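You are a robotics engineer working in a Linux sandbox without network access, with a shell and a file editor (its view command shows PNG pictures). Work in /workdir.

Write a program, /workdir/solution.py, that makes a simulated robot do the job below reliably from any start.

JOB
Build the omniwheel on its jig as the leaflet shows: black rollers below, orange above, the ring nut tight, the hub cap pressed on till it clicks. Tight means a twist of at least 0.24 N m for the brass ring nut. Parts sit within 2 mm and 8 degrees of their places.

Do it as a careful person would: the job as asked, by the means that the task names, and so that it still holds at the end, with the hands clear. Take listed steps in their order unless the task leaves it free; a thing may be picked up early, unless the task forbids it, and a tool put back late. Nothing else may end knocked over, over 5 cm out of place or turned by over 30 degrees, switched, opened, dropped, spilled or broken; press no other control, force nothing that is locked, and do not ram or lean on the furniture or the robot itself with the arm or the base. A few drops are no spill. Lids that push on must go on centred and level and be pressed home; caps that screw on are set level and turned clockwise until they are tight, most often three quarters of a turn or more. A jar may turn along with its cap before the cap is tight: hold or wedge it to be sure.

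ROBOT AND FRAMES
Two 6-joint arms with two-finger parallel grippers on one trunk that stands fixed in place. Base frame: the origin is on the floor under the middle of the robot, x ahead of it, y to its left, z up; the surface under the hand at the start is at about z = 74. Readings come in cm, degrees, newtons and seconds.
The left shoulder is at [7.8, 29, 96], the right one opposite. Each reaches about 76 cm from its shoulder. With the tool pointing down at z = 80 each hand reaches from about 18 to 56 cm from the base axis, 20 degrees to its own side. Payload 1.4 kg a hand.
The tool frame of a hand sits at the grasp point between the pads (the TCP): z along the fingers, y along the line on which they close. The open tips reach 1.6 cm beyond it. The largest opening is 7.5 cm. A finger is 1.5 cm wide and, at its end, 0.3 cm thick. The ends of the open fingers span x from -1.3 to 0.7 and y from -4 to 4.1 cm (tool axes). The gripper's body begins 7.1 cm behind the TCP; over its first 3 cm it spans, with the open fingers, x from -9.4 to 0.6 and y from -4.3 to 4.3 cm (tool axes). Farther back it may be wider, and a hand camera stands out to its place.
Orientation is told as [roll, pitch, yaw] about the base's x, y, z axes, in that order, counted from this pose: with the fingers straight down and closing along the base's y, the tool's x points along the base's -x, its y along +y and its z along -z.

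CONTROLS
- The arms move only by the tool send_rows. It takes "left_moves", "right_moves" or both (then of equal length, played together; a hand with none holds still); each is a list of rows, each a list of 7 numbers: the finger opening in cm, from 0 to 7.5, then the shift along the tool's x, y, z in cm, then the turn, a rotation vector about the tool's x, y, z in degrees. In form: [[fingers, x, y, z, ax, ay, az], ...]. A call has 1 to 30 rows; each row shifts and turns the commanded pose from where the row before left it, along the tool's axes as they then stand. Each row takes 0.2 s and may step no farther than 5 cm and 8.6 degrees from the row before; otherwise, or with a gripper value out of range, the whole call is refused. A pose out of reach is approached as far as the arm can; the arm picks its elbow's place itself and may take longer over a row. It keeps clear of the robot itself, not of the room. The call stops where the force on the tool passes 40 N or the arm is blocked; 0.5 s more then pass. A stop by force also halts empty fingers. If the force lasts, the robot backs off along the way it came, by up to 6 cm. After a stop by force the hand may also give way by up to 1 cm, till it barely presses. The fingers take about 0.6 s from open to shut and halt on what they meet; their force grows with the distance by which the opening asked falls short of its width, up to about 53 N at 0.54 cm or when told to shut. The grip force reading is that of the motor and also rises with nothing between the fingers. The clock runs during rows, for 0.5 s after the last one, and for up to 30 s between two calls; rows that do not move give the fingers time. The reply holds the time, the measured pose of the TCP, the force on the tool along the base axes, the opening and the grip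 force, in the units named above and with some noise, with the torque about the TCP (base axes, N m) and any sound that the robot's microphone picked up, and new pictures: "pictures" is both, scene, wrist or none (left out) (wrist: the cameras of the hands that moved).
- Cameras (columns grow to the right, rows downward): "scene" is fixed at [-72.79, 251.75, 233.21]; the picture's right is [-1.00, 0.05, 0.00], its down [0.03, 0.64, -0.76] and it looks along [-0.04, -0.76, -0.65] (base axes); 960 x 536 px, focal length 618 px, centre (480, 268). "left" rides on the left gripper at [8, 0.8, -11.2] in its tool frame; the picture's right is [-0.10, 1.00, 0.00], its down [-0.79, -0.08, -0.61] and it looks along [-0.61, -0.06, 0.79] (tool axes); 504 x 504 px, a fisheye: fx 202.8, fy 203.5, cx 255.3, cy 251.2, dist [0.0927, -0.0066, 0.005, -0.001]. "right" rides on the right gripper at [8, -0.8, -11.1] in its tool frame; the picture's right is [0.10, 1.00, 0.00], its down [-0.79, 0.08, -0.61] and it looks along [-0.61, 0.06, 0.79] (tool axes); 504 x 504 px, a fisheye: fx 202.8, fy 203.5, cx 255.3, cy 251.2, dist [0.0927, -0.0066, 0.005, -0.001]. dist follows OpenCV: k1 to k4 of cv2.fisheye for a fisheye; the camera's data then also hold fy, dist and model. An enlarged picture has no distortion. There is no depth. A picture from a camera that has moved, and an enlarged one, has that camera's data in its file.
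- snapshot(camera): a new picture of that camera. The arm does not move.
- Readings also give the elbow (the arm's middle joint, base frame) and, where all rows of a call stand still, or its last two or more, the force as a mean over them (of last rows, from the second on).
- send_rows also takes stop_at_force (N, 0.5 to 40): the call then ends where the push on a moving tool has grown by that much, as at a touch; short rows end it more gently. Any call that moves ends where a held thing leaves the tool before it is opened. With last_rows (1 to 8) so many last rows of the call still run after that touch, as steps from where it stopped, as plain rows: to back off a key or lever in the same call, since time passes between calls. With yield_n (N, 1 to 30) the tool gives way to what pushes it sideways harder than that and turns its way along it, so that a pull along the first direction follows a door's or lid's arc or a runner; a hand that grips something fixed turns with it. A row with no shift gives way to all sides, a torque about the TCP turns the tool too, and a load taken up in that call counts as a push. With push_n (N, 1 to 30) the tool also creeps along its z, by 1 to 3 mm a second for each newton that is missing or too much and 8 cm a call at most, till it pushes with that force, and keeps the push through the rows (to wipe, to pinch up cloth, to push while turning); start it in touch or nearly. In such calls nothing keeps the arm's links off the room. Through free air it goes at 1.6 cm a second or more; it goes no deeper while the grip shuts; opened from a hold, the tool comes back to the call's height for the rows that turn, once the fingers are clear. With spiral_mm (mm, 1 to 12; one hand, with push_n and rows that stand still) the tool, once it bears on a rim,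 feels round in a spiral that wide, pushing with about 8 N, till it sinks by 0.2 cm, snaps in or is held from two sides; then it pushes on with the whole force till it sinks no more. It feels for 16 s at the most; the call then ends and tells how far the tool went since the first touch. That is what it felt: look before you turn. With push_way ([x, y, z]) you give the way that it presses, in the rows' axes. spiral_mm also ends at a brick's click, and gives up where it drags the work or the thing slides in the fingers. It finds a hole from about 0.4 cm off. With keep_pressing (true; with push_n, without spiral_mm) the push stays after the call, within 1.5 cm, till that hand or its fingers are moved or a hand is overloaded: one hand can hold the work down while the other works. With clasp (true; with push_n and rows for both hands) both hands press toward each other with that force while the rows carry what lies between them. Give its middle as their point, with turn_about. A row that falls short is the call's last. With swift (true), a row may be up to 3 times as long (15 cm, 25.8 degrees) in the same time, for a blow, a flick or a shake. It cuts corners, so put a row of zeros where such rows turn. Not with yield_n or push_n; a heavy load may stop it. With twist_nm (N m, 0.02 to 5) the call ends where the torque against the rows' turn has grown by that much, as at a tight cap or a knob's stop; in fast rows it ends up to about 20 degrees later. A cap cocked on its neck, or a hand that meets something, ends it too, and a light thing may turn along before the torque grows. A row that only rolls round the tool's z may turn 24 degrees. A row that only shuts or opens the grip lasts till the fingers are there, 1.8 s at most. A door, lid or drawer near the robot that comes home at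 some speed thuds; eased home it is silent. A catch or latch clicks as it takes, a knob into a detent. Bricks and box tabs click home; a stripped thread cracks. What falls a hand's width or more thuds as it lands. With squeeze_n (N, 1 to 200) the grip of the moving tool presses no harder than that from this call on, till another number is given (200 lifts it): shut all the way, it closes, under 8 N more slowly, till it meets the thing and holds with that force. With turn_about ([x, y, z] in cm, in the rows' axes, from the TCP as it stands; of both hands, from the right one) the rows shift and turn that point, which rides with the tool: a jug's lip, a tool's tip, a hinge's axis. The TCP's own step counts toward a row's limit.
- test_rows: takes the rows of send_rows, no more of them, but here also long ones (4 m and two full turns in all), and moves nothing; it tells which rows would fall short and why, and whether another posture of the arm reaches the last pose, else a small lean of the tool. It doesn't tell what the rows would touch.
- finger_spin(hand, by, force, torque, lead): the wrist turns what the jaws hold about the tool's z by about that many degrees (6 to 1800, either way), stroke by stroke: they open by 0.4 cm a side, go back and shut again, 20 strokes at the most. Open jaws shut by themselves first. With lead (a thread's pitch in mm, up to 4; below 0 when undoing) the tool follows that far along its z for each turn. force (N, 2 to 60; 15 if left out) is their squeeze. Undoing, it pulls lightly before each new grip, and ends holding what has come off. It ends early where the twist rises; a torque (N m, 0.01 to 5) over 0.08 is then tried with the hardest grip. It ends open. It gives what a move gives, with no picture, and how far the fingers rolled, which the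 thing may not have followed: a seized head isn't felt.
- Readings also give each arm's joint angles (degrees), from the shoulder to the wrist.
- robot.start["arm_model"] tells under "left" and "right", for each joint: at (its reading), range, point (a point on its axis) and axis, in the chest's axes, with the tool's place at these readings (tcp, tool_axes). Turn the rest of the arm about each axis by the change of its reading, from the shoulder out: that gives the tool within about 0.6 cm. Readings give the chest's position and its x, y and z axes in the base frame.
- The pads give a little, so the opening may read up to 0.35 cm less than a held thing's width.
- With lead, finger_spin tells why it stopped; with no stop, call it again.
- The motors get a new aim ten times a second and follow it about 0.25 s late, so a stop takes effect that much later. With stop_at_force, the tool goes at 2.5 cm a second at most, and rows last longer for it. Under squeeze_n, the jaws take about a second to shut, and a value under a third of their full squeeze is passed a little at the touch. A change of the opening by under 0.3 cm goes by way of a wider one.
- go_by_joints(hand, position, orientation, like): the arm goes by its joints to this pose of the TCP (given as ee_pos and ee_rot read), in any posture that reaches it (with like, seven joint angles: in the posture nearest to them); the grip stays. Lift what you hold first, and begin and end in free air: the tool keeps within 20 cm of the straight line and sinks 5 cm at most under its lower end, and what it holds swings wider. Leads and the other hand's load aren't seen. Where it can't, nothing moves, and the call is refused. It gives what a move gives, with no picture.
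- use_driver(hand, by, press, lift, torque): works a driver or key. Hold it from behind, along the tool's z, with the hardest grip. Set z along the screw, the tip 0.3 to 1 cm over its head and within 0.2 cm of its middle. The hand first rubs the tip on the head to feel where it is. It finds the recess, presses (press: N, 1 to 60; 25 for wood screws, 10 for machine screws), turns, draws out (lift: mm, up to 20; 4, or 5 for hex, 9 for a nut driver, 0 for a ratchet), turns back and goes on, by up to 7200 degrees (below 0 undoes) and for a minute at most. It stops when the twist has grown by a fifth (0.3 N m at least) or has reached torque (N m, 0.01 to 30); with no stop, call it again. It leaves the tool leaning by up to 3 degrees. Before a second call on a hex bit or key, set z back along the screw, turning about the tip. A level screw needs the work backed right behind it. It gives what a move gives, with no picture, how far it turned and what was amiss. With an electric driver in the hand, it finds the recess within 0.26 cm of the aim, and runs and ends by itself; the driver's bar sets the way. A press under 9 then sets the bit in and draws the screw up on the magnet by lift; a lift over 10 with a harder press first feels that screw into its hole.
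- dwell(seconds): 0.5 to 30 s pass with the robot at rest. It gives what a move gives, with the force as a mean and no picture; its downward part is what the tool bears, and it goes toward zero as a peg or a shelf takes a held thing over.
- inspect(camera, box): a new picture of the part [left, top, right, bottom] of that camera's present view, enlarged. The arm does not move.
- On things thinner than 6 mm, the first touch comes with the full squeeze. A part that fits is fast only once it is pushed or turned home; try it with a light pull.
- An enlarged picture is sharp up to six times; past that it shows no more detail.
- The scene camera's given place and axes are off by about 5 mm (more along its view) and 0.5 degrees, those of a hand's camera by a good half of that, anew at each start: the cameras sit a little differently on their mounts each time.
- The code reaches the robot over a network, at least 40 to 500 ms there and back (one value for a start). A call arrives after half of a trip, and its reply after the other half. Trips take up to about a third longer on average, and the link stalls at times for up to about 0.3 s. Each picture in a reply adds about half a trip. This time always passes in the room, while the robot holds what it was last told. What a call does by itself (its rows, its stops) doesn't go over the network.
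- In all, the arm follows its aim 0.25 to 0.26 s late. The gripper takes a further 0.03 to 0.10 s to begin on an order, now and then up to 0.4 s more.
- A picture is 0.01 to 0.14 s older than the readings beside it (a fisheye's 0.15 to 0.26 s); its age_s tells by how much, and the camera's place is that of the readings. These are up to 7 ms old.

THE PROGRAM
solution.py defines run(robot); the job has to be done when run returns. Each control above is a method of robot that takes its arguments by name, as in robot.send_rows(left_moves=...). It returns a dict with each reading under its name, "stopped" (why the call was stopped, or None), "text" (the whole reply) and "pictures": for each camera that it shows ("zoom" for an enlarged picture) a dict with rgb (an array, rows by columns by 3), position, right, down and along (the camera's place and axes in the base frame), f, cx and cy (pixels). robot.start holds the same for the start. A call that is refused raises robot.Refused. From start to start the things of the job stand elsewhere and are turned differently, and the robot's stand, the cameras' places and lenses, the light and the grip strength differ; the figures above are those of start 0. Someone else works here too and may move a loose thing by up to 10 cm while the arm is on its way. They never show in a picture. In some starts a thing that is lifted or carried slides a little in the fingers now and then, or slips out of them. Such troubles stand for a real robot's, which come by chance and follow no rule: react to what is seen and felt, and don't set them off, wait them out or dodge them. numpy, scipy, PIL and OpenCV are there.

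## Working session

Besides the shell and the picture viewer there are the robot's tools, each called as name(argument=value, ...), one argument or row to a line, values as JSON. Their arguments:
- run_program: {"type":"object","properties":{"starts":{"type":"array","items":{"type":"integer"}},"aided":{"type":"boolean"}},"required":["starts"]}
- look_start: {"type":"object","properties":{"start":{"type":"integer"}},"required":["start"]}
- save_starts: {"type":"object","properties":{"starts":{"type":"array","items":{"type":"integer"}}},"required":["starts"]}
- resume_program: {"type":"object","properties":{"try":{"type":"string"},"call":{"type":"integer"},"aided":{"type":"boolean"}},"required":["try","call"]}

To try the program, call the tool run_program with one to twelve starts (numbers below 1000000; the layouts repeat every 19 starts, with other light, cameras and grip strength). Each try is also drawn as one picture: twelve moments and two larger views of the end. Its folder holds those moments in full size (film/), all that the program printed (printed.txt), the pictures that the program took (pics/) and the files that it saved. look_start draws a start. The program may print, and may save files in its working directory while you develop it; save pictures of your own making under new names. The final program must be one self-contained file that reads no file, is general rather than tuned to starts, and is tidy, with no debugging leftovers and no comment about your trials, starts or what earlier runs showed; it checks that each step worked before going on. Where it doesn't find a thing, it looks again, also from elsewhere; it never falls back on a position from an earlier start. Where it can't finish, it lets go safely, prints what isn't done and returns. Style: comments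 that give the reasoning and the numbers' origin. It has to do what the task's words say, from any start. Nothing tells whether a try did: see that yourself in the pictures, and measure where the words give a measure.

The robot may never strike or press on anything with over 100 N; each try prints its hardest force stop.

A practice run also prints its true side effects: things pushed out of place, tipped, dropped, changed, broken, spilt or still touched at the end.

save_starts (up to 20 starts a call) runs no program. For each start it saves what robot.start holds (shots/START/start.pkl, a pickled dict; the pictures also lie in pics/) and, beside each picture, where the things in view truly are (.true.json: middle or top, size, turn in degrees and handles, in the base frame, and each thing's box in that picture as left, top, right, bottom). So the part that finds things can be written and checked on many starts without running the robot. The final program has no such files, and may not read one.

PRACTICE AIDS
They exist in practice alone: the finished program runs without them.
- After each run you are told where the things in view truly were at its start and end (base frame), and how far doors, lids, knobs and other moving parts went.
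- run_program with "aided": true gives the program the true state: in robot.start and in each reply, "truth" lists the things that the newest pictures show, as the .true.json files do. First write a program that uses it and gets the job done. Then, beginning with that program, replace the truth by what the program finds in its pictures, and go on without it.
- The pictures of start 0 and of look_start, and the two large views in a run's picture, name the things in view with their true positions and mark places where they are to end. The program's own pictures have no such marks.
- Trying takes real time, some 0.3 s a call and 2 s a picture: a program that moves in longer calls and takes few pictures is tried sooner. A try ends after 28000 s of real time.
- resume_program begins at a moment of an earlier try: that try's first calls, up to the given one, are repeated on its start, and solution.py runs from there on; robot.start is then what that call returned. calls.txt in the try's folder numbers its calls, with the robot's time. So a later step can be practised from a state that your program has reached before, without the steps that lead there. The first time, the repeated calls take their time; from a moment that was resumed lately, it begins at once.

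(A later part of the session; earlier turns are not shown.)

```bash
cd /workdir; cat src/a_geometry.py src/b_shapes.py src/c_parts.py src/c_zhand.py src/c_zkinds.py
```

```text
from collections import namedtuple

import cv2
import numpy as np
from scipy.spatial.transform import Rotation

TABLE_Z = 74.0


class Unfinished(Exception):
    """The job can't go on; the text tells why."""


# ---------------------------------------------------------------- poses (4 x 4, cm, degrees)

def shift(x=0.0, y=0.0, z=0.0):
    pose = np.eye(4)
    pose[:3, 3] = x, y, z
    return pose


def _turn(i, j, degrees):
    pose = np.eye(4)
    c, s = np.cos(np.radians(degrees)), np.sin(np.radians(degrees))
    pose[i, i], pose[i, j], pose[j, i], pose[j, j] = c, -s, s, c
    return pose


def rx(degrees):
    return _turn(1, 2, degrees)


def ry(degrees):
    return _turn(2, 0, degrees)


def rz(degrees):
    return _turn(0, 1, degrees)


def inv(pose):
    out = np.eye(4)
    out[:3, :3] = pose[:3, :3].T
    out[:3, 3] = -pose[:3, 3] @ pose[:3, :3]
    return out


def apply(pose, points):
    return np.asarray(points, float) @ pose[:3, :3].T + pose[:3, 3]


def nudged(pose, step):
    """The pose shifted by step[:3] and turned about its own origin by step[3:], in outer axes."""
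    out = pose.copy()
    out[:3, :3] = cv2.Rodrigues(np.radians(np.asarray(step[3:], float)))[0] @ pose[:3, :3]
    out[:3, 3] += step[:3]
    return out


def difference(start, goal):
    """The step for which nudged(start, step) is the goal."""
    turn = Rotation.from_matrix(goal[:3, :3] @ start[:3, :3].T).as_rotvec(degrees=True)
    return np.r_[goal[:3, 3] - start[:3, 3], turn]


def norm(vectors):
    return np.linalg.norm(vectors, axis=-1)


def unit(vectors):
    return vectors / np.maximum(norm(vectors), 1e-9)[..., None]


def yaw_of(pose):
    return np.degrees(np.arctan2(pose[1, 0], pose[0, 0]))


def tilt_of(pose):
    return np.degrees(np.arccos(np.clip(pose[2, 2], -1, 1)))


def wrapped(angle, period=360.0):
    return (angle + period / 2) % period - period / 2


# ---------------------------------------------------------------- solid models

EDGE_STEP = 0.1     # spacing of the points on a model's edges


class Section:
    """A flat figure (loops round its pieces and its holes) with a table of distances."""
    CELL, BORDER = 0.02, 1.5

    def __init__(self, loops):
        self.low = np.vstack(loops).min(0) - self.BORDER
        size = ((np.vstack(loops).max(0) + self.BORDER - self.low) / self.CELL).astype(int) + 1
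        mask = np.zeros(size[::-1], np.uint8)
        cv2.fillPoly(mask, [np.int32((loop - self.low) / self.CELL * 16) for loop in loops], 1, shift=4)
        self.table = self.CELL * (cv2.distanceTransform(1 - mask, cv2.DIST_L2, 5)
                                  - cv2.distanceTransform(mask, cv2.DIST_L2, 5) + 0.5)

    def distance(self, u, v):
        rows, columns = self.table.shape
        column = np.clip((u - self.low[0]) / self.CELL + 0.5, 0, columns - 1).astype(int)
        row = np.clip((v - self.low[1]) / self.CELL + 0.5, 0, rows - 1).astype(int)
        return self.table[row, column]


def along_path(corners):
    """Evenly spaced points on a chain of straight lines: rows of place and direction."""
    legs = np.diff(corners, axis=0)
    ends = np.r_[0, np.cumsum(norm(legs))]
    count = max(1, round(ends[-1] / EDGE_STEP))
    way = (np.arange(count) + 0.5) * ends[-1] / count
    leg = np.searchsorted(ends, way) - 1
    directions = unit(legs)[leg]
    return np.c_[corners[leg] + directions * (way - ends[leg])[:, None], directions]


def around_loop(loop, z):
    return along_path(np.c_[np.r_[loop, loop[:1]], np.full(len(loop) + 1, z)])


def polar(radius, degrees):
    angles = np.radians(degrees)
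    return radius * np.c_[np.cos(angles), np.sin(angles)]


def circle(radius):
    return polar(radius, np.arange(0, 360, 5))


def hexagon(across_flats):
    """Two of its flats face along x."""
    return polar(across_flats / np.sqrt(3), np.arange(30, 360, 60))


def rectangle(x0, x1, y0, y1):
    return np.array([[x0, y0], [x1, y0], [x1, y1], [x0, y1]], float)


class Prism:
    """A flat figure drawn out along z."""

    def __init__(self, loops, bottom, top, frame=np.eye(4)):
        self.section, self.bottom, self.top, self.frame = Section(loops), bottom, top, frame
        edges = [around_loop(loop, z) for loop in loops for z in (bottom, top)]
        for loop in loops:
            sides = unit(loop - np.roll(loop, 1, 0))
            sharp = (sides * np.roll(sides, -1, 0)).sum(1) < 0.8
            edges += [along_path(np.array([[x, y, bottom], [x, y, top]])) for x, y in loop[sharp]]
        self.edges = np.vstack(edges)

    def distance(self, points):
        x, y, z = np.moveaxis(points, -1, 0)
        return np.maximum(self.section.distance(x, y), np.maximum(self.bottom - z, z - self.top))

    def outline(self, eye):
        return np.zeros((0, 6))


class Turned:
    """A body of revolution about z, from its outer profile of (radius, z) and its bore's radius."""

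    def __init__(self, profile, bore=0.0, frame=np.eye(4)):
        profile = np.array(profile, float)
        self.frame = frame
        (first, bottom), (last, top) = profile[0], profile[-1]
        inner = bore or -1.0
        self.section = Section([np.r_[profile, [[inner, top], [inner, bottom]]]])
        rings = [(first, bottom), (last, top)] + ([(bore, bottom), (bore, top)] if bore else [])
        self.edges = np.vstack([around_loop(circle(radius), z) for radius, z in rings])
        self.flank = along_path(profile)

    def distance(self, points):
        x, y, z = np.moveaxis(points, -1, 0)
        return self.section.distance(np.hypot(x, y), z)

    def outline(self, eye):
        """Where the lines of sight from the eye graze the flank."""
        r, z, dr, dz = self.flank.T
        cosine = (r + dr / dz * (eye[2] - z)) / max(np.hypot(eye[0], eye[1]), 1e-6)
        grazed = np.abs(cosine) < 0.9
        sides = []
        for sign in (-1, 1):
            angle = np.arctan2(eye[1], eye[0]) + sign * np.arccos(np.clip(cosine, -1, 1))
            c, s = np.cos(angle), np.sin(angle)
            points = np.c_[r * c, r * s, z]
            directions = unit(np.cross(np.c_[dz * c, dz * s, -dr], eye - points))
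            sides.append(np.c_[points, directions][grazed])
        return np.vstack(sides)


class Lofted:
    """A body whose cross-sections are rectangles, from rows of (z, x0, x1, y0, y1) with rising z."""

    def __init__(self, sections, frame=np.eye(4)):
        self.sections, self.frame = np.array(sections, float), frame
        rings = np.array([np.c_[rectangle(*row[1:]), np.full(4, row[0])] for row in self.sections])
        self.edges = np.vstack([along_path(rings[:, corner]) for corner in range(4)]
                               + [around_loop(rings[-1, :, :2], rings[-1, 0, 2])])

    def bounds(self, z):
        return [np.interp(z, self.sections[:, 0], column) for column in self.sections.T[1:]]

    def distance(self, points):
        x, y, z = np.moveaxis(points, -1, 0)
        x0, x1, y0, y1 = self.bounds(z)
        return np.max([x0 - x, x - x1, y0 - y, y - y1, self.sections[0, 0] - z, z - self.sections[-1, 0]], axis=0)

    def outline(self, eye):
        return np.zeros((0, 6))

    def skin(self, heights, spacings):
        """Points round the cross-sections at these heights."""
        points = []
        for z, spacing in np.broadcast(heights, spacings):
            corners = np.c_[rectangle(*self.bounds(z)), np.full(4, z)]
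            for a, b in zip(corners, np.roll(corners, 1, 0)):
                points.extend(np.linspace(a, b, int(np.ceil(norm(b - a) / spacing)), endpoint=False))
        return np.array(points)


def moved_edges(pose, edges):
    return np.c_[apply(pose, edges[:, :3]), edges[:, 3:] @ pose[:3, :3].T]


class Shape:
    """A union of solids. Of the unseen ones only the outline of a round flank is looked for."""

    def __init__(self, *solids, unseen=()):
        self.solids = (*solids, *unseen)
        edges = np.vstack([moved_edges(solid.frame, solid.edges) for solid in solids])
        self.middle = (edges[:, :3].min(0) + edges[:, :3].max(0)) / 2
        self.radius = norm(edges[:, :3] - self.middle).max()
        # Where two solids merely join, half or all of a small ring round the edge is inside.
        first = unit(np.cross(edges[:, 3:], [0.36, 0.48, 0.8]))
        second = np.cross(edges[:, 3:], first)
        ring = np.stack([edges[:, :3] + a * first + b * second for a, b in polar(0.12, np.arange(0, 360, 10))])
        buried = (self.distance(ring) < 0).mean(0)
        self.edges = edges[(np.abs(buried - 0.5) > 0.08) & (buried < 0.85)]

    def distance(self, points):
        """Signed distance from the surface; exact enough up to Section.BORDER."""
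        return np.min([solid.distance(apply(inv(solid.frame), points)) for solid in self.solids], axis=0)

    def edges_from(self, eye):
        outlines = [moved_edges(solid.frame, solid.outline(apply(inv(solid.frame), eye))) for solid in self.solids]
        return np.vstack([self.edges] + outlines)


class Group:
    """Bodies that are fitted to a picture as one shape."""

    def __init__(self, bodies):
        self.bodies = bodies
        middles = np.array([apply(pose, shape.middle) for shape, pose in bodies])
        self.middle = middles.mean(0)
        self.radius = max(norm(middles - self.middle) + [shape.radius for shape, _ in bodies])

    def distance(self, points):
        return clearance(points, self.bodies)

    def edges_from(self, eye):
        return np.vstack([moved_edges(pose, shape.edges_from(apply(inv(pose), eye))) for shape, pose in self.bodies])


def clearance(points, bodies):
    """Each point's distance from the nearest of the bodies, which are pairs of shape and pose."""
    gaps = np.full(points.shape[:-1], Section.BORDER)
    for shape, pose in bodies:
        offset = points - apply(pose, shape.middle)
        near = np.einsum("...i,...i", offset, offset) < (shape.radius + Section.BORDER) ** 2
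        if near.any():
            gaps[near] = np.minimum(gaps[near], shape.distance(apply(inv(pose), points[near])))
    return gaps


# ---------------------------------------------------------------- the parts, measured in close-up pictures

DISC_RADIUS, POCKET_FLOOR, POCKET_HALF = 4.8, 2.855, 1.2
AXLE_RADIUS, SLOT_HALF, SLOT_END, SLOT_DEPTH = 4.0, 0.3, 1.68, 0.46
BORE, PIN_RADIUS = 2.25, 0.18


def star(slots, turned=0):
    """A disc's outline: six pockets, the first along x, with or without the slots for the pins."""
    wall = [(POCKET_FLOOR, POCKET_HALF)]
    if slots:
        inner, outer = AXLE_RADIUS - SLOT_HALF, AXLE_RADIUS + SLOT_HALF
        wall += [(inner, POCKET_HALF), (inner, SLOT_END), (outer, SLOT_END), (outer, POCKET_HALF)]
    wall = np.array(wall)
    corner = np.degrees(np.arcsin(POCKET_HALF / DISC_RADIUS))
    next_wall = (wall[::-1] * [1, -1]) @ rz(60)[:2, :2].T
    sixth = np.r_[wall, polar(DISC_RADIUS, np.linspace(corner, 60 - corner, 9)), next_wall]
    return [np.vstack([sixth @ rz(turned + 60 * k)[:2, :2].T for k in range(6)]), hexagon(BORE)]


def slotted_layer(bottom, top, turned=0):
    return Prism(star(False, turned), bottom, top - SLOT_DEPTH), Prism(star(True, turned), top - SLOT_DEPTH, top)


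JIG = Shape(Prism([rectangle(-5, 5, -5.5, 5.5)], 0, 0.8), Turned([(2.8, 0.8), (2.8, 2.6)]),
            Prism([circle(2.8), hexagon(3.8)], 2.6, 3.0, rz(30)))
JIG.edges = JIG.edges[(norm(JIG.edges[:, :2]) > 2.5) | (JIG.edges[:, 2] > 2.99)]    # of the socket, only the rim is crisp
GREY = Shape(*slotted_layer(0, 1.3))
WHITE = Shape(Prism(star(False), 0, 0.85), *slotted_layer(0.85, 2.15, 30))
BLUE = Shape(Prism(star(False, 30), 0, 0.9), Prism([circle(1.9), hexagon(BORE)], 0.9, 2.5))
HUB = Shape(Prism([hexagon(3.4)], 0, 0.55), Prism([hexagon(2.2)], 0.55, 5.45), Turned([(0.77, 5.45), (0.77, 8.2), (0.65, 8.35)]))
# A roller's axis is its x. The steel pins mirror their surroundings, so their ends aren't looked for.
BARREL = Turned([(1.005 - 0.125 * z ** 2, z) for z in np.linspace(-1.075, 1.075, 12)], frame=ry(90))
ROLLER = Shape(BARREL, unseen=[Turned([(PIN_RADIUS, -1.6), (PIN_RADIUS, 1.6)], frame=ry(90))])
NUT = Shape(Turned([(1.68, 0), (1.68, 0.9)], 0.835))
CAP = Shape(Turned([(1.2, 0), (1.2, 1.04), (1.06, 1.2)]))
RIBS = (-4.3, -1.5, 1.5, 4.3)
RACK = Shape(Prism([rectangle(-5.55, 5.55, -7.15, 7.15)], 0, 0.4),
             Prism([rectangle(x - 0.17, x + 0.17, -6, 6) for x in RIBS], 0.4, 1.0),
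             unseen=[Prism([rectangle(x - 0.17, x + 0.17, y - 0.7, y + 0.7) for x in RIBS for y in (-5, 0, 5)], 1.0, 1.4)])


# ---------------------------------------------------------------- the hand, in its tool frame

DOWN = np.diag([-1.0, 1.0, -1.0, 1.0])      # the tool with roll, pitch and yaw at zero
TIP = 1.6
# A finger with its pad at y = 0, fitted to the hand cameras' pictures: a wedge whose back slopes by 41 degrees.
FINGER_SOLID = Lofted([(-5.4, -6.52, 0.6, 0.32, 2.505), (-0.98, -2.85, 0.6, 0.069, 0.717), (TIP, -0.62, 0.6, 0, 0.277)])
FINGER_ROOT = Lofted([(-8.0, -9.4, 0.7, 0.3, 2.9), (-6.2, -9.4, 0.7, 0.3, 2.9), (-5.4, -6.5, 0.6, 0.3, 2.5)])
FINGER = Shape(FINGER_SOLID, unseen=[FINGER_ROOT])
PALM = Shape(Lofted([(-11, -9.4, 0.9, -4.5, 4.5), (-6.9, -9.4, 0.9, -4.5, 4.5)]),      # the gripper's body
             Lofted([(-27, -7.8, -1.0, -3.4, 3.4), (-11, -7.8, -1.0, -3.4, 3.4)]))     # the wrist
CAMERA_BOX = Shape(Lofted([(-15, -1, 10.2, -2.6, 2.6), (-12, 5.5, 10.5, -2.6, 2.6), (-9.8, 8, 9.7, -2.6, 2.6)]))
FINGER_SKIN = np.r_[FINGER_SOLID.skin([TIP, 1.3, 0.9, 0.5, 0, -0.5, -1, -1.8, -2.7, -3.6, -4.5],
                                      [0.25, 0.3, 0.4, 0.5, 0.5, 0.6, 0.7, 0.9, 1, 1, 1]),
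                    FINGER_ROOT.skin([-5.4, -6.2, -8], 1.2)]
PALM_SKIN = np.r_[PALM.solids[0].skin([-6.9, -9, -11], 1.5), PALM.solids[1].skin(np.arange(-27, -11, 2.6), 2.3),
                  [(x, y, -6.9) for x in np.arange(-8, 0.5, 1.2) for y in (-1.2, 0, 1.2)],
                  CAMERA_BOX.solids[0].skin([-15, -13.5, -12, -11, -9.8], 1.8)]
MIRROR = np.diag([1.0, -1.0, 1.0, 1.0])
OPEN_FINGERS = Shape(*[Lofted(FINGER_SOLID.sections, side @ shift(y=7.5 / 2)) for side in (np.eye(4), MIRROR)])


def hand_bodies(tool, gap):
    """The parts of a hand that can stand in its own camera's view."""
    return [(FINGER, tool @ shift(y=gap / 2)), (FINGER, tool @ MIRROR @ shift(y=gap / 2)), (PALM, tool)]


def finger_skin(gap):
    one = FINGER_SKIN + [0, gap / 2, 0]
    return np.r_[one, one * [1, -1, 1]]


# ---------------------------------------------------------------- how each kind of thing is found, held and fitted

PAD_OUTLINE = along_path(np.array([[0.6, 0, -1], [0.6, 0, TIP], [-0.62, 0, TIP], [-2.85, 0, -1]]))[:, :3]


class Grip:
    """A way to hold a part: the tool's pose in the part's frame, and the width between the pads."""

    def __init__(self, tool, width, cost=0.0):
        self.tool, self.width, self.cost = tool, width, cost


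def pitched_grips(point, yaws, depth, width, cost=0.0, pitches=(-30, -15, 0, 10, 20, 28, 35, 42, 48, 53)):
    """Grips with a level closing line and the fingertips sunk by depth below the point, evenly on both sides of it."""
    grips = []
    for pitch in pitches:
        turn = ry(-pitch) @ DOWN
        ahead, _, up = apply(turn, PAD_OUTLINE).T
        sunk = ahead[up < up.min() + depth]
        tool = shift(-(sunk.min() + sunk.max()) / 2, 0, -up.min() - depth) @ turn
        grips += [Grip(shift(*point) @ rz(yaw) @ tool, width, cost) for yaw in yaws]
    return grips


def yaws(step, span=360):
    return np.array([rz(yaw) for yaw in np.arange(0, span, step)])


class Look:
    """One way a thing may lie. spots: (height, radius of its colour, radius at which that colour has ended);
    poses: the turns to try in a close picture; floors: the heights of what it may lie on."""

    def __init__(self, spots, poses, floors=(0,)):
        self.spots, self.poses, self.floors = spots, poses, floors


class Kind:
    """turns: those that leave the part as it is. seats: its places in the frame of its holder, the part that takes it.
    mouth, entry: how far over its seat the close fit begins, and where it is clear of the work altogether.
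    drops: the least and the greatest height over its seat at which it is let go."""

    def __init__(self, name, shape, colour, looks, count=1, turns=None, grips=(), holder=None, seats=(),
                 mouth=0.0, entry=0.0, drops=(0.0, 0.2)):
        self.name, self.shape, self.colour, self.looks, self.count = name, shape, colour, looks, count
        self.turns, self.grips, self.holder, self.seats = turns, grips, holder, seats
        self.mouth, self.entry, self.drops = mouth, entry, drops


SHAFT_TOP, STUD_TOP, SOCKET_DEPTH = 5.7, 8.4, 0.4
ONLY_TO_FETCH = 30      # the cost of a grip that is good for moving a part, but not for fitting it


def disc_kind(name, shape, colour, face, grips, tooth, height):
    """A disc whose seat is at this height on the hub. Pinching its nearest tooth reaches 4.6 cm farther."""
    by_tooth = pitched_grips((*polar(4.6, [tooth])[0], face), [tooth + 180], min(face - 0.25, 1), 2.57, ONLY_TO_FETCH, (35, 42, 48))
    return Kind(name, shape, colour, [Look([(face, 4.5, 5.8)], yaws(6, 60))], 1, yaws(60), grips + by_tooth,
                WHEEL_HUB, [shift(z=height)], SHAFT_TOP - height, STUD_TOP - height)


def roller_kind(colour, holder, face, turned):
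    """A roller is held round its barrel or by the ends of its pins. The fingers can't enter the disc, so
    they take it by their very tips, which lets its barrel into the pocket before they open."""
    grips = pitched_grips((0, 0, 0), [0], 0.55, 2.0) + [Grip(rz(90) @ DOWN @ shift(-0.1, 0, 0.4 - TIP), 3.2)]
    turns = np.array([rz(flip) @ rx(roll) for flip in (0, 180) for roll in range(-60, 61, 6)])
    seats = [turn @ rz(turned) @ shift(AXLE_RADIUS, 0, face - SLOT_DEPTH + PIN_RADIUS) @ rz(90) for turn in yaws(60)]
    look = Look([(1.1, 0.8, 2.2)], shift(z=1) @ yaws(12, 180), (0, 0.8, 2))
    return Kind(colour + " roller", ROLLER, colour, [look], 6, turns, grips, holder, seats, 1.25, 1.25, (0.22, 1.0))


FIXED_JIG = Kind("jig", JIG, "dark", [Look([(0.9, 5, 7.5)], yaws(6, 180))])
FIXED_RACK = Kind("rack", RACK, "steel", [Look([(0.5, 5.5, 8.5)], yaws(4, 180))], 2)
WHEEL_HUB = Kind("hub", HUB, "plain", [Look([(7.6, 0.6, 2.2), (6.2, 0.6, 2.6), (0.5, 1.8, 3)], yaws(10, 60), (0, 0.8))],
                 1, yaws(60), pitched_grips((0, 0, 5.3), [90], 1.8, 2.2), FIXED_JIG,
                 [shift(z=3.0 - SOCKET_DEPTH) @ rz(30)], SOCKET_DEPTH, SOCKET_DEPTH)
GREY_DISC = disc_kind("grey disc", GREY, "grey", 1.3, pitched_grips((0, 0, 1.3), [90], 0.95, 2 * POCKET_FLOOR), 30, 0.6)
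WHITE_DISC = disc_kind("white disc", WHITE, "white", 2.15, pitched_grips((0, 0, 2.15), [0], 0.95, 2 * POCKET_FLOOR), 0, 1.9)
BLUE_DISC = disc_kind("blue disc", BLUE, "blue", 0.9, pitched_grips((0, 0, 2.5), [0, 20, 40], 1.2, 3.8), 0, 4.1)
BLACK_ROLLER = roller_kind("black", GREY_DISC, 1.3, 0)
ORANGE_ROLLER = roller_kind("orange", WHITE_DISC, 2.15, 30)
RING_NUT = Kind("ring nut", NUT, "brass", [Look([(0.8, 1.6, 2.6)], yaws(360), (0, 0.8, 2))], 1, yaws(10),
                pitched_grips((0, 0, 0.9), [0], 0.68, 3.36), WHEEL_HUB, [shift(z=6.6)], 1.8, 1.8)
HUB_CAP = Kind("hub cap", CAP, "red", [Look([(1, 0.9, 2.2)], yaws(360), (0, 0.8, 2))], 1, yaws(10),
               pitched_grips((0, 0, 1.2), [0], 0.85, 2.4), WHEEL_HUB, [shift(z=7.5)], 0.9, 0.9)
LEAFLET = [WHEEL_HUB, GREY_DISC, BLACK_ROLLER, WHITE_DISC, ORANGE_ROLLER, BLUE_DISC, RING_NUT, HUB_CAP]
# Large things are looked for first, since they hide and carry the small ones.
SEARCH_ORDER = [FIXED_RACK, WHITE_DISC, GREY_DISC, BLUE_DISC, WHEEL_HUB, RING_NUT, HUB_CAP, ORANGE_ROLLER, BLACK_ROLLER]
```

```bash
cd /workdir; cat src/d_vision.py src/e_colours.py
```

```text
# ---------------------------------------------------------------- pictures

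class Camera:
    """A picture's lens at a pose (x right, y down, z ahead). hand: the bodies of the hand that carries it."""

    def __init__(self, picture, pose, hand=()):
        self.pose, self.hand = pose, list(hand)
        self.focal = np.array([picture["f"], picture.get("fy", picture["f"])])
        self.centre = np.array([picture["cx"], picture["cy"]]) - 0.5
        self.fisheye = picture.get("dist")
        self.size = np.array(picture["rgb"].shape[1::-1])

    def _bent(self, angle):
        return angle * np.polyval(np.r_[self.fisheye[::-1], 1], angle ** 2)

    def pixels(self, points):
        local = apply(inv(self.pose), points)
        if self.fisheye is None:
            return self.centre + self.focal * local[..., :2] / np.maximum(local[..., 2:], 1e-3)
        angle = np.arctan2(norm(local[..., :2]), local[..., 2])
        return self.centre + self.focal * unit(local[..., :2]) * self._bent(np.minimum(angle, 1.6))[..., None]

    def rays(self, pixels):
        flat = (np.asarray(pixels, float) - self.centre) / self.focal
        if self.fisheye is not None:
            angles = np.linspace(0, 1.5, 300)
            flat = unit(flat) * np.tan(np.interp(norm(flat), self._bent(angles), angles))[..., None]
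        return unit(np.concatenate([flat, np.ones_like(flat[..., :1])], -1)) @ self.pose[:3, :3].T

    def on_plane(self, pixels, z):
        rays, eye = self.rays(pixels), self.pose[:3, 3]
        return eye + rays * (z - eye[2]) / np.minimum(rays[..., 2:], -1e-3)

    def shows(self, pixels, border=3):
        return ((pixels > border) & (pixels < self.size - 1 - border)).all(-1)

    def facing(self, centre, offsets):
        """Points at these offsets from the centre, in the plane that faces the camera."""
        sight = unit(centre - self.pose[:3, 3])
        across = unit(np.cross(sight, self.pose[:3, 1]))
        return centre + offsets @ [across, np.cross(sight, across)]

    def scale_at(self, point):
        """Pixels per cm."""
        return self.focal[0] / norm(point - self.pose[:3, 3])


class View(Camera):
    """A picture with its camera."""

    def __init__(self, picture, pose, hand=()):
        super().__init__(picture, pose, hand)
        self.rgb = picture["rgb"]
        self.smooth = cv2.GaussianBlur(self.rgb.astype(np.float32), (0, 0), 0.9)
        # Slopes are scaled by the brightness round about, so that edges in the shade count too.
        gain = 1 / np.sqrt(cv2.GaussianBlur(self.smooth.mean(2), (0, 0), 6) + 10)[..., None]
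        self.slope_x = cv2.Sobel(self.smooth, cv2.CV_32F, 1, 0) / 8 * gain
        self.slope_y = cv2.Sobel(self.smooth, cv2.CV_32F, 0, 1) / 8 * gain

    def move(self, motion):
        self.pose = motion @ self.pose
        self.hand = [(shape, motion @ pose) for shape, pose in self.hand]

    def edge_strength(self, pixels, normals):
        """Colour change along the normals, less part of that across them. pixels: n x m x 2."""
        grid = pixels.astype(np.float32)
        dx, dy = (cv2.remap(slope, grid, None, cv2.INTER_LINEAR) for slope in (self.slope_x, self.slope_y))
        nx, ny = normals[:, None, :1], normals[:, None, 1:]
        return norm(dx * nx + dy * ny), norm(dx * ny - dy * nx)


FAINT_EDGE = 0.22   # slope at which an edge counts by half; the cameras' grain gives about 0.08
SIGHT_STEPS = np.cumsum(np.linspace(0.08, 0.45, 44))


def edge_weight(along, across):
    square = np.maximum(along ** 2 - 3 * across ** 2, 0)
    return square / (along ** 2 + FAINT_EDGE ** 2)


def visible_edges(view, shape, pose, others=(), most=700):
    """The shape's edges (in its own frame) that neither it nor the other bodies hide."""
    eye = view.pose[:3, 3]
    edges = shape.edges_from(apply(inv(pose), eye))
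    edges = edges[view.shows(view.pixels(apply(pose, edges[:, :3])))]
    if len(edges) > most:
        edges = edges[np.linspace(0, len(edges) - 1, most).astype(int)]
    points = apply(pose, edges[:, :3])
    sight = points[:, None] + unit(eye - points)[:, None] * SIGHT_STEPS[:, None]
    return edges[(clearance(sight, [(shape, pose), *view.hand, *others]) > -0.025).all(1)]


def projected(view, edges, pose):
    """Pixels of the edge points and the edges' normals in the picture."""
    edges = moved_edges(pose, edges)
    pixels = view.pixels(edges[:, :3])
    return pixels, unit(view.pixels(edges[:, :3] + 0.01 * edges[:, 3:]) - pixels)[:, ::-1] * [1, -1]


def edge_candidates(view, pixels, normals, reach):
    """For each point, offsets along its normal and a weight that is above zero at edges only."""
    offsets = np.arange(-np.ceil(reach) - 1, np.ceil(reach) + 2)
    along, across = view.edge_strength(pixels[:, None] + normals[:, None] * offsets[:, None], normals)
    before, here, after = along[:, :-2], along[:, 1:-1], along[:, 2:]
    peak = (here > before) & (here >= after)
    fraction = np.where(peak, (after - before) / np.maximum(2 * (2 * here - before - after), 1e-9), 0)
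    return offsets[1:-1] + fraction, peak * edge_weight(here, across[:, 1:-1])


class Fit:
    """A fitted pose. support: the share of the visible edges that the picture bears out."""

    def __init__(self, pose, covariance, support=0.0):
        self.pose, self.covariance, self.support = pose, covariance, support


def edge_evidence(view, edges, pose, window):
    """The picture's edges near each model point, and how that point moves across them with the pose."""
    pixels, normals = projected(view, edges, pose)
    slopes = np.stack([((view.pixels(apply(nudged(pose, step), edges[:, :3])) - pixels) * normals).sum(1)
                       for step in 0.01 * np.eye(6)], 1) / 0.01
    return (*edge_candidates(view, pixels, normals, 3 * window), slopes)


def fit_pose(views, shape, pose, spread, others=(), reach=0.2):
    """Draws the shape's edges onto those of one or more pictures, from a pose that is within reach cm of them.

    spread: how far off that pose may be, as six standard deviations in the outer axes or as their
    covariance. Each model point weighs all picture edges near it, in a window that narrows from round to round.
    """
    views = views if isinstance(views, list) else [views]
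    expected, spread = pose, np.asarray(spread, float)
    covariance = spread if spread.ndim == 2 else np.diag(spread ** 2)
    prior = np.linalg.inv(covariance)
    widest = max(2.0, reach * views[0].scale_at(apply(pose, shape.middle)))
    for round_, window in enumerate(np.r_[np.geomspace(widest, 1.0, 7), 1.0]):
        if round_ % 3 == 0:
            in_sight = [(view, visible_edges(view, shape, pose, others)) for view in views]
            in_sight = [(view, edges) for view, edges in in_sight if len(edges) >= 12]
            if not in_sight:
                return Fit(pose, covariance)
        offsets, strengths, slopes = map(np.vstack, zip(*[edge_evidence(view, edges, pose, window) for view, edges in in_sight]))
        step, so_far = np.zeros(6), difference(expected, pose)
        for _ in range(5):
            nearness = strengths * np.exp(-0.5 * ((offsets - (slopes @ step)[:, None]) / window) ** 2)
            # Neighbouring points err alike, so all of them together count as some thirty measurements.
            weights = nearness / (nearness.sum(1, keepdims=True) + 0.2) / window ** 2 * 30 / max(len(slopes), 100)
            information = slopes.T @ (slopes * weights.sum(1, keepdims=True))
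            step = np.linalg.solve(information + prior, slopes.T @ (weights * offsets).sum(1) - prior @ so_far)
        pose = nudged(pose, step)
    return Fit(pose, np.linalg.inv(information + prior), nearness.max(1).mean())


def best_of(fits):
    return max(fits, key=lambda fit: fit.support)


def slide_search(view, shape, poses, reach, others=(), keep=3):
    """Slides the edges of each pose over the picture by up to reach cm; gives the best poses."""
    middle = apply(poses[0], shape.middle)
    scale = view.scale_at(middle)
    cell = max(2, round(0.1 * scale))
    span = int(reach * scale / cell) + 1
    maps = []
    for nx, ny in polar(1, np.arange(0, 180, 22.5)).astype(np.float32):
        along = norm(view.slope_x * nx + view.slope_y * ny)
        weight = edge_weight(along / 2, norm(view.slope_x * ny - view.slope_y * nx) / 2)
        small = cv2.resize(weight, None, fx=1 / cell, fy=1 / cell, interpolation=cv2.INTER_AREA)
        # Taking off the wider surroundings keeps clutter from attracting the model.
        maps.append(np.pad(cv2.GaussianBlur(small, (0, 0), 0.8) - 0.7 * cv2.GaussianBlur(small, (0, 0), 4), span + 1))
    windows = np.lib.stride_tricks.sliding_window_view(np.array(maps), (2 * span + 1,) * 2, axis=(1, 2))
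    found = []
    for pose in poses:
        edges = visible_edges(view, shape, pose, others, most=350)
        if len(edges) < 12:
            continue
        pixels, normals = projected(view, edges, pose)
        layer = np.round(np.degrees(np.arctan2(normals[:, 1], normals[:, 0])) / 22.5).astype(int) % 8
        column, row = ((pixels + 0.5) / cell).astype(int).T + 1
        score = windows[layer, row, column].mean(0)
        down, right = np.array(np.unravel_index(score.argmax(), score.shape)) - span
        middle = apply(pose, shape.middle)
        there = view.on_plane(view.pixels(middle) + cell * np.array([right, down]), middle[2])
        found.append((score.max(), shift(*(there - middle)) @ pose))
    return [pose for _, pose in sorted(found, key=lambda entry: -entry[0])[:keep]] or poses[:1]


def best_fit(view, shape, poses, spread, reach, others=()):
    """The best supported fit that is within reach cm of one of the poses."""
    starts = slide_search(view, shape, poses, reach, others)
    return best_of(fit_pose(view, shape, start, spread, others, 0.25) for start in starts)


def own_pixels(view, shape, pose, others=()):
    """Rows and columns of a sample of the pixels that would show this body."""
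    middle, eye = apply(pose, shape.middle), view.pose[:3, 3]
    plane = view.facing(middle, shape.radius * np.mgrid[-1:1:22j, -1:1:22j].reshape(2, -1).T)
    sight = plane[:, None] + unit(plane - eye)[:, None] * np.arange(-shape.radius - 8, shape.radius, 0.25)[:, None]
    inside = clearance(sight, [(shape, pose)]) < -0.05
    hidden = np.cumsum(clearance(sight, [*view.hand, *others]) < 0, axis=1) > 0
    pixels = view.pixels(plane[(inside & ~hidden).any(1)])
    return tuple(np.round(pixels[view.shows(pixels)]).astype(int).T[::-1])


# ---------------------------------------------------------------- colours, and the table seen from above

TABLE_TINT = np.array([0.76, 1.0, 0.88])    # the green mat's colour, where the white disc is neutral
GRID_STEP = 0.5
GRID_X, GRID_Y = np.arange(10, 92, GRID_STEP), np.arange(-62, 62, GRID_STEP)
GRID = np.stack(np.meshgrid(GRID_X, GRID_Y, [TABLE_Z], indexing="ij"), -1)[:, :, 0]
WITHIN_REACH = (np.hypot(GRID[..., 0] - 6, np.abs(GRID[..., 1]) - 30) < 79) & (np.abs(GRID[..., 1]) < 59)
LEVELS = np.arange(0.9, 10, 1.0)            # heights over the table at which the pictures are laid together


def blurred(image, pixels):
    return cv2.GaussianBlur(image.astype(np.float32), (0, 0), pixels)


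def mat_colour(view):
    """The mat's colour in a wide picture. It stands for the light and the camera's colour cast."""
    pixels = view.pixels(GRID[24:130:2, 36:-36:2]).reshape(-1, 2)
    column, row = pixels[view.shows(pixels)].astype(int).T
    colours = view.smooth[row, column]
    return np.median(colours[(colours[:, 1] > 1.08 * colours[:, 0]) & (colours[:, 1] > 50)], axis=0)


def colour_masks(view, mat):
    """Where the picture has each of the parts' colours. The limits lie halfway between their measured values."""
    hue, saturation, value = cv2.split(cv2.cvtColor(np.float32(view.smooth / mat * TABLE_TINT), cv2.COLOR_RGB2HSV))
    hue = wrapped(hue - 150) + 150
    green = (np.abs(hue - 150) < 22) & (saturation > 0.15) & (value > 0.4)
    light = (cv2.blur(value * green, (71, 71)) + 0.01) / (cv2.blur(np.float32(green), (71, 71)) + 0.01)
    value = value / light
    plain = ~green & (saturation < 0.3)
    vivid = saturation > 0.42
    white = plain & (value > 1.15) & (saturation < 0.07)
    return {"green": green,
            "plain": plain,
            "black": plain & (value < 0.58),
            "dark": plain & (value < 0.85),
            "steel": plain & (value > 0.58),
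            "grey": plain & (value > 0.58) & ~white,
            "white": white,
            "red": vivid & (hue < 10),
            "orange": vivid & (hue >= 10) & (hue < 32),
            "brass": vivid & (hue >= 32) & (hue < 70),
            "blue": vivid & (np.abs(hue - 219) < 20)}


def outlines_of(camera, bodies):
    """A mask of the convex outlines of the bodies' solids."""
    mask = np.zeros(camera.size[::-1], np.uint8)
    for shape, pose in bodies:
        for solid in shape.solids:
            pixels = camera.pixels(apply(pose @ solid.frame, solid.edges[:, :3]))
            if camera.shows(pixels).any():
                cv2.fillConvexPoly(mask, cv2.convexHull(np.int32(pixels)), 1)
    return cv2.dilate(mask, np.ones((7, 7), np.uint8)) > 0


def open_sight(camera):
    """The part of a wide picture that is neither the hand itself nor the lens's rim."""
    mask = np.zeros(camera.size[::-1], np.uint8)
    cv2.circle(mask, tuple(int(v) for v in camera.size // 2), int(camera.size[0] * 0.478), 1, -1)
    return (mask > 0) & ~outlines_of(camera, camera.hand)


def from_above(view, masks, height):
    """The masks as they fall on the plane at this height over the table."""
    pixels = np.float32(view.pixels(GRID + [0, 0, height]))
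    return [cv2.remap(np.float32(mask), pixels, None, cv2.INTER_LINEAR) for mask in masks]


def ring_mean(image, inner, outer):
    """The mean over a ring round each place of a picture from above."""
    steps = np.arange(-int(outer / GRID_STEP), int(outer / GRID_STEP) + 1) * GRID_STEP
    radius = np.hypot(*np.meshgrid(steps, steps))
    ring = np.float32((radius >= inner) & (radius <= outer))
    return cv2.filter2D(image, -1, ring / ring.sum())


class Glance:
    """A wide picture, sorted into colours."""

    def __init__(self, view):
        self.view, self.mat, self.sight = view, mat_colour(view), open_sight(view)
        self.masks = colour_masks(view, self.mat)


def likely_places(glances, colour, look, least=0.15):
    """Where a thing of this colour and look may stand, the likeliest first.

    Laid together on a plane at the right height, the pictures agree on a patch of its colour.
    """
    scores = []
    for floor in look.floors:
        score = 1.0
        for height, inner, outer in look.spots:
            hits, seen = np.sum([from_above(glance.view, [glance.masks[colour] & glance.sight, glance.sight], floor + height)
                                 for glance in glances], axis=0)
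            share = hits / (seen + 0.5)
            score = np.minimum(score, ring_mean(share, 0, inner) - ring_mean(share, outer, outer + 1))
        scores.append(blurred(score, 0.7))
    score = np.max(scores, axis=0)
    size = 2 * round(0.75 * look.spots[0][2] / GRID_STEP) + 1
    top = (score == cv2.dilate(score, np.ones((size, size), np.uint8))) & (score > least) & WITHIN_REACH
    places = GRID[top] + np.outer(np.array(look.floors)[np.argmax(scores, axis=0)[top]], [0, 0, 1])
    return places[np.argsort(-score[top])]
```

```bash
cd /workdir; cat src/f_arm.py
```

```text
# ---------------------------------------------------------------- the arms

# Joint ranges and link lengths are those of the robot's arm model. The elbow's range begins where it is straight.
JOINT_RANGE = np.array([[-148, 173], [-88, 118], [13.8, 175], [-88, 88], [2, 178], [-118, 118]])
UPPER_ARM, FOREARM, FOREARM_RISE, WRIST_LINK = 26.4, 24.5, 6.0, 7.4
FULL_SPAN = UPPER_ARM + np.hypot(FOREARM, FOREARM_RISE)
WRIST_TO_TOOL = ry(90) @ shift(4.4, 0, 16.63)
# Rough masses (link, kg, centre): they only have to tell how a joint's load changes with the posture.
LINK_MASSES = [(1, 1.3, [0, 0, 13]), (2, 0.9, [12, 0, 5]), (3, 0.45, [5, 0, 5]), (4, 0.35, [2, 0, 0]),
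               (5, 0.7, [8, 0, -0.7])]
BASE_PLAY = 0.14    # the first joint carries no weight, so it trails its motor by this many degrees
# The arm's errors: base pose (6), joint offsets (6), give in degrees per N m (6), pose of the hand on the wrist (6).
# The usual values and their spread come from pictures of a fixed object taken in many postures.
USUAL_ERRORS = np.r_[0, 0, 0.35, 0, -0.95, 0,  0, 0.95, 0, 0, 0, 0,
                     0, 0.03, 0, 0.55, 1.1, 0,  0.05, 0, 0.05, -0.13, -0.38, 0]
ERROR_SPREAD = np.r_[3, 3, 0.25, 0.25, 0.25, 4,  0.01, 0.45, 0.35, 0.3, 3, 3,
                     0.01, 0.03, 0.05, 0.2, 0.3, 0.15,  0.06, 0.03, 0.06, 0.1, 0.1, 0.05]
# Each degree of offset in the wrist's pitch comes with this shift of the whole arm, which takes most of it back.
TRIM = np.array([0.365, 0, -0.12])
PITCH_ERROR = 4 * np.r_[TRIM, np.eye(21)[6]]
ERROR_PRIOR = np.linalg.inv(np.diag(ERROR_SPREAD ** 2) + np.outer(PITCH_ERROR, PITCH_ERROR))


def link_frames(side, joints):
    """The frames after each joint, and the tool's. side: 1 left, -1 right."""
    frames = [shift(6, 30 * side, 96) @ rz(-side * joints[0])]
    for link in (shift(2) @ ry(joints[1]), shift(z=UPPER_ARM) @ ry(joints[2] - 90),
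                 shift(FOREARM, 0, FOREARM_RISE) @ ry(joints[3]), shift(WRIST_LINK) @ rz(side * (joints[4] - 90)),
                 rx(-side * joints[5]), WRIST_TO_TOOL):
        frames.append(frames[-1] @ link)
    return np.array(frames)


def joint_axes(side, frames):
    return frames[range(6), :3, [2, 1, 1, 1, 2, 0]] * np.array([-side, 1, 1, 1, side, -side])[:, None]


def joint_loads(side, joints):
    frames = link_frames(side, joints)
    moments = np.zeros((6, 3))
    for link, mass, centre in LINK_MASSES:
        levers = apply(frames[link], centre) - frames[:link + 1, :3, 3]
        moments[:link + 1, :2] += 0.0981 * mass * levers[:, 1::-1] * [-1, 1]
    return (moments * joint_axes(side, frames)).sum(1)


def least_slack(trim):
    """The elbow takes up the arm's trim r. With the span u short of full, that costs r^2 / 4u of reach,
    so stretching any further than this gains nothing."""
    return 0.6 * norm(trim) + 0.1


def solve_joints(side, tools, trim=None):
    """The inverse of link_frames for one or many tool poses. Out of reach, the arm comes out stretched."""
    wrist = tools @ inv(WRIST_TO_TOOL)
    x, y, z = np.moveaxis(wrist[..., :3, 3] - [6, 30 * side, 96], -1, 0)
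    heading = np.arctan2(y, x)
    c, s = np.cos(heading)[..., None], np.sin(heading)[..., None]
    ahead, aside = c * wrist[..., 0, :] + s * wrist[..., 1, :], c * wrist[..., 1, :] - s * wrist[..., 0, :]
    dip = np.arctan2(-wrist[..., 2, 0], ahead[..., 0])
    swing, roll = np.arcsin(np.clip(aside[..., 0], -1, 1)), np.arctan2(-aside[..., 2], aside[..., 1])
    out, up = np.hypot(x, y) - 2 - WRIST_LINK * np.cos(dip), z + WRIST_LINK * np.sin(dip)
    span, forearm = np.hypot(out, up), np.hypot(FOREARM, FOREARM_RISE)
    if trim is not None:
        slack, along = FULL_SPAN - span, (out * np.cos(heading) * trim[0] + up * trim[2]) / span
        span = FULL_SPAN - np.maximum((slack + np.sqrt(np.maximum(slack ** 2 - along ** 2, 0))) / 2, least_slack(trim))

    def corner(a, b, opposite):
        return np.arccos(np.clip((a ** 2 + b ** 2 - opposite ** 2) / (2 * a * b), -1, 1))

    shoulder = np.arctan2(out, up) - corner(span, UPPER_ARM, forearm)
    elbow = np.pi - corner(UPPER_ARM, forearm, span) + np.arctan2(FOREARM_RISE, FOREARM)
    return np.degrees(np.stack([-side * heading, shoulder, elbow, dip + np.pi / 2 - shoulder - elbow,
                                np.pi / 2 + side * swing, -side * roll], -1))


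def camera_pose(picture):
    pose = shift(*picture["position"])
    pose[:3, :3] = Rotation.from_matrix(np.c_[picture["right"], picture["down"], picture["along"]]).as_matrix()
    return pose


class Arm:
    """One arm. Poses are true ones, as far as the arm has learnt its errors; joints are the motors' readings."""

    def __init__(self, robot, name):
        self.robot, self.name, self.side = robot, name, 1 if name == "left" else -1
        self.base = np.array([6, 30 * self.side, 96])
        self.errors, self.sightings = USUAL_ERRORS.copy(), []
        self.joints, self.play, self.opening, self.mat = None, 0.0, 7.5, None
        self.read(robot.start)
        self.lens = robot.start["pictures"][name]
        self.aim = self.told_pose       # the commanded pose, from which the next row counts
        self.told_mount = inv(self.told_pose) @ camera_pose(self.lens)
        self.mount = self.told_mount

    # ---- where the tool is

    def read(self, reply):
        # The joint angles give the finer orientation, the tool's reading the finer position.
        told = link_frames(self.side, np.delete(reply[self.name + "_joint angles"], 2))[-1]
        told[:3, 3] = reply[self.name + "_ee_pos"]
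        self.pass_through(solve_joints(self.side, told))
        self.gap = reply[self.name + "_finger_gap"]
        self.force = np.array(reply[self.name + "_wrist_force"])
        self.torque = np.array(reply[self.name + "_ft_torque"])
        return reply

    def pass_through(self, joints):
        if self.joints is not None:
            self.play = np.clip(self.play + self.joints[0] - joints[0], -BASE_PLAY, BASE_PLAY)
        self.joints = joints

    def _ends(self):
        base = shift(*self.base)
        return nudged(base, self.errors[:6]) @ inv(base), nudged(np.eye(4), self.errors[18:])

    def _bend(self, loads):
        return self.errors[6:12] + self.errors[12:18] * loads

    @property
    def trim(self):
        return USUAL_ERRORS[:3] + TRIM * self.errors[9]

    def _stretch(self, frames):
        """The direction from shoulder to wrist, the trim along it, and how far the span is short of full."""
        span = frames[3, :3, 3] - frames[1, :3, 3]
        return unit(span), self.trim @ unit(span), max(FULL_SPAN - norm(span), 0.8 * least_slack(self.trim))

    def true_frames(self, joints, play=0.0):
        base, hand = self._ends()
        bend = self._bend(joint_loads(self.side, joints)) + [play, 0, 0, 0, 0, 0]
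        frames = base @ link_frames(self.side, joints + bend)
        direction, along, slack = self._stretch(frames)
        frames[3:, :3, 3] -= direction * along ** 2 / (4 * slack)
        frames[-1] = frames[-1] @ hand
        return frames

    @property
    def told_pose(self):
        return link_frames(self.side, self.joints)[-1]

    @property
    def pose(self):
        return self.true_frames(self.joints, self.play)[-1]

    def joints_for(self, tools):
        """The joint readings at which the tool has this pose. Many poses share one estimate of the give."""
        base, hand = self._ends()
        bent = solve_joints(self.side, inv(base) @ tools @ inv(hand), self.trim)
        joints = bent - self._bend(np.array([0, 10, 5.5, 0.8, 0, 0]))
        return bent - self._bend(joint_loads(self.side, joints)) if joints.ndim == 1 else joints

    def room(self, joints):
        """Degrees from each joint to the nearer end of its range."""
        low = JOINT_RANGE[:, 0] + np.eye(6)[2] * (2 * np.degrees(np.arccos(1 - least_slack(self.trim) / FULL_SPAN)) + 1)
        return np.minimum(joints - low, JOINT_RANGE[:, 1] - joints)

    def learn(self, seen, true, weights=np.ones(6)):
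        """Refits the errors, given that what this arm sees at one pose truly has the other."""
        others = [s for s in self.sightings if np.abs(s[0] - self.joints).max() > 5 or (s[-1] != weights).any()]
        self.sightings = others + [(self.joints, self.play, inv(self.pose) @ seen, true, weights)]
        for _ in range(4 if len(self.sightings) < 10 else 1):
            matrix, vector = ERROR_PRIOR, ERROR_PRIOR @ (USUAL_ERRORS - self.errors)
            for joints, play, in_tool, goal, weight in self.sightings:
                frames = self.true_frames(joints, play)
                there, tool_axes = frames[-1] @ in_tool, frames[-1, :3, :3].T

                def turns(axes, pivots):
                    return np.c_[np.radians(np.cross(axes, there[:3, 3] - pivots)), axes]

                by_joint = turns(joint_axes(self.side, frames), frames[:6, :3, 3])
                slopes = np.vstack([np.eye(3, 6), turns(np.eye(3), self.base), by_joint,
                                    by_joint * joint_loads(self.side, joints)[:, None],
                                    tool_axes @ np.eye(3, 6), turns(tool_axes, frames[-1, :3, 3])])
                # What the model leaves unexplained is about 0.7 mm and 0.2 degrees; far more counts for less.
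                miss, scale = difference(there, goal), weight / np.repeat([0.07, 0.2], 3)
                scale = scale ** 2 / np.sqrt(1 + (norm(miss * scale) / 5) ** 2)
                matrix, vector = matrix + slopes * scale @ slopes.T, vector + slopes * scale @ miss
            self.errors = self.errors + np.linalg.solve(matrix, vector)

    # ---- pictures

    def _view(self, picture):
        self.pass_through(solve_joints(self.side, camera_pose(picture) @ inv(self.told_mount)))
        tool = self.pose
        return View(picture, tool @ self.mount, hand_bodies(tool, self.gap))

    def glance(self):
        glance = Glance(self._view(self.robot.snapshot(camera=self.name)["pictures"][self.name]))
        self.mat = glance.mat
        return glance

    @property
    def camera(self):
        tool = self.pose
        return Camera(self.lens, tool @ self.mount, hand_bodies(tool, self.gap))

    def sees(self, centre, radius, within, clear=0.9):
        """Whether this ball is near enough, this much clear of the hand, and seen from well above."""
        camera = self.camera
        pixels = camera.pixels(camera.facing(centre, np.r_[circle(radius), circle(radius / 3)]))
        sight = centre - camera.pose[:3, 3]
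        if norm(sight) > within or unit(sight)[2] > -0.6 or not camera.shows(pixels).all():
            return False
        return open_sight(camera)[tuple(pixels.astype(int).T[::-1])].mean() > clear

    def zoom(self, *balls):
        """An enlarged picture of these balls, each a centre and a radius."""
        camera = self.camera
        pixels = camera.pixels(np.vstack([camera.facing(centre, circle(radius)) for centre, radius in balls]))
        half = np.clip(np.ptp(pixels, axis=0).max() / 2, camera.size[0] / 12, 150)     # sharp up to six times
        middle = np.clip((pixels.min(0) + pixels.max(0)) / 2, half, camera.size - half)
        box = [int(v) for v in (*(middle - half), *(middle + half))]
        return self._view(self.robot.inspect(camera=self.name, box=box)["pictures"]["zoom"])

    def find_mount(self):
        """The camera sits a little off its told place; the open fingers in its picture tell how."""
        picture = self.robot.inspect(camera=self.name, box=[140, 140, 370, 370])["pictures"]["zoom"]
        view = View(picture, self.told_mount, [(PALM, np.eye(4))])
        fit = best_of(fit_pose(view, OPEN_FINGERS, np.eye(4), [0.5] * 6, reach=reach) for reach in (0.25, 0.5, 0.9))
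        if fit.support > 0.55:
            self.mount = inv(fit.pose) @ self.told_mount
        return fit.support > 0.55

    # ---- moves

    def send(self, aims, **options):
        """Plays a row for each of these aims. Rows count to two decimals, so the aim is kept track of in the same way."""
        rows = []
        for aim in aims:
            step = np.round(difference(np.eye(4), inv(self.aim) @ aim), 2)
            self.aim = self.aim @ nudged(np.eye(4), step)
            rows.append([round(float(self.opening), 2), *step.tolist()])
        for first in range(0, len(rows), 30):
            reply = self.read(self.robot.send_rows(**{self.name + "_moves": rows[first:first + 30]}, **options))
            if reply["stopped"]:
                self.aim = self.told_pose
                break
        return reply

    def _steps_along(self, postures):
        tools = [link_frames(self.side, joints)[-1] for joints in postures]
        return np.array([difference(np.eye(4), inv(a) @ b) for a, b in zip(tools, tools[1:])])

    def _paced(self, path, stride):
        """Postures along the path, one for each row."""
        fine = np.vstack([path[:1]] + [np.linspace(a, b, int(np.abs(b - a).max() / 3) + 2)[1:] for a, b in zip(path, path[1:])])
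        steps = self._steps_along(fine)
        # The angle by which the elbow takes up the trim changes by 1 degree a row at most, however fast the arm goes.
        stretches = [self._stretch(link_frames(self.side, joints)) for joints in fine]
        taken_up = np.degrees([along * np.sqrt(2 / (FULL_SPAN * slack)) for _, along, slack in stretches])
        effort = np.r_[0, np.cumsum(np.max([norm(steps[:, :3]) / stride, norm(steps[:, 3:]) / 8.2, np.abs(np.diff(taken_up)) / 0.9,
                                            np.abs(np.diff(fine, axis=0)).max(1) / 12], axis=0))]
        marks = np.linspace(0, effort[-1], int(effort[-1]) + 2)
        return np.stack([np.interp(marks, effort, column) for column in fine.T], 1)

    def follow(self, *legs, stride=3.5, stir=0, **options):
        """Goes through each leg's joint readings in rows of at most stride cm, with a row of rest between the legs.
        stir: pairs of rows at the end that barely move; they let the joints work loose from their friction."""
        postures = [solve_joints(self.side, self.aim)]
        for leg in legs:
            postures += list(self._paced(np.r_[postures[-1:], np.clip(leg, *JOINT_RANGE.T)], stride))
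        for joints in postures:
            if abs(joints[0] - postures[-1][0]) > 4 * BASE_PLAY:
                self.pass_through(joints)
        aims = [link_frames(self.side, joints)[-1] for joints in postures[2:]]
        return self.send(aims + [aims[-1] @ shift(z=-0.03), aims[-1]] * stir, **options)

    def line(self, start, goal):
        """Joint readings along the straight way between two poses."""
        way = difference(start, goal)
        count = int(max(norm(way[:3]) / 0.8, norm(way[3:]) / 4)) + 1
        return [self.joints_for(nudged(start, way * (k + 1) / count)) for k in range(count)]

    def glide(self, *goals, stride=0.5, stir=2, **options):
        corners = [self.true_frames(solve_joints(self.side, self.aim))[-1], *goals]
        path = np.vstack([self.line(a, b) for a, b in zip(corners, corners[1:])])
        # The first motor has to cross its play to move the arm; once the arm is there, it rests in the middle of it.
        path[:, 0] += 0.8 * np.clip(3 * (path[-1, 0] - self.joints[0] - self.play), -BASE_PLAY, BASE_PLAY)
        return self.follow(path, stride=stride, stir=stir, **options)

    def settle(self, goal, tolerance=0.06):
        """Brings the tool to a pose in free air. A miss that lasts means that the aim isn't where it is thought to be."""
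        for attempt in range(5):
            self.glide(goal)
            miss = difference(goal, self.pose)
            if norm(miss[:2]) < tolerance and abs(miss[2]) < 3 * tolerance and norm(miss[3:]) < 0.8:
                return
            if attempt:
                self.aim = nudged(self.aim, 0.5 * difference(self.aim, self.told_pose))

    def set_fingers(self, opening, **options):
        self.opening = opening
        return self.send([self.aim] * 2, **options)
```

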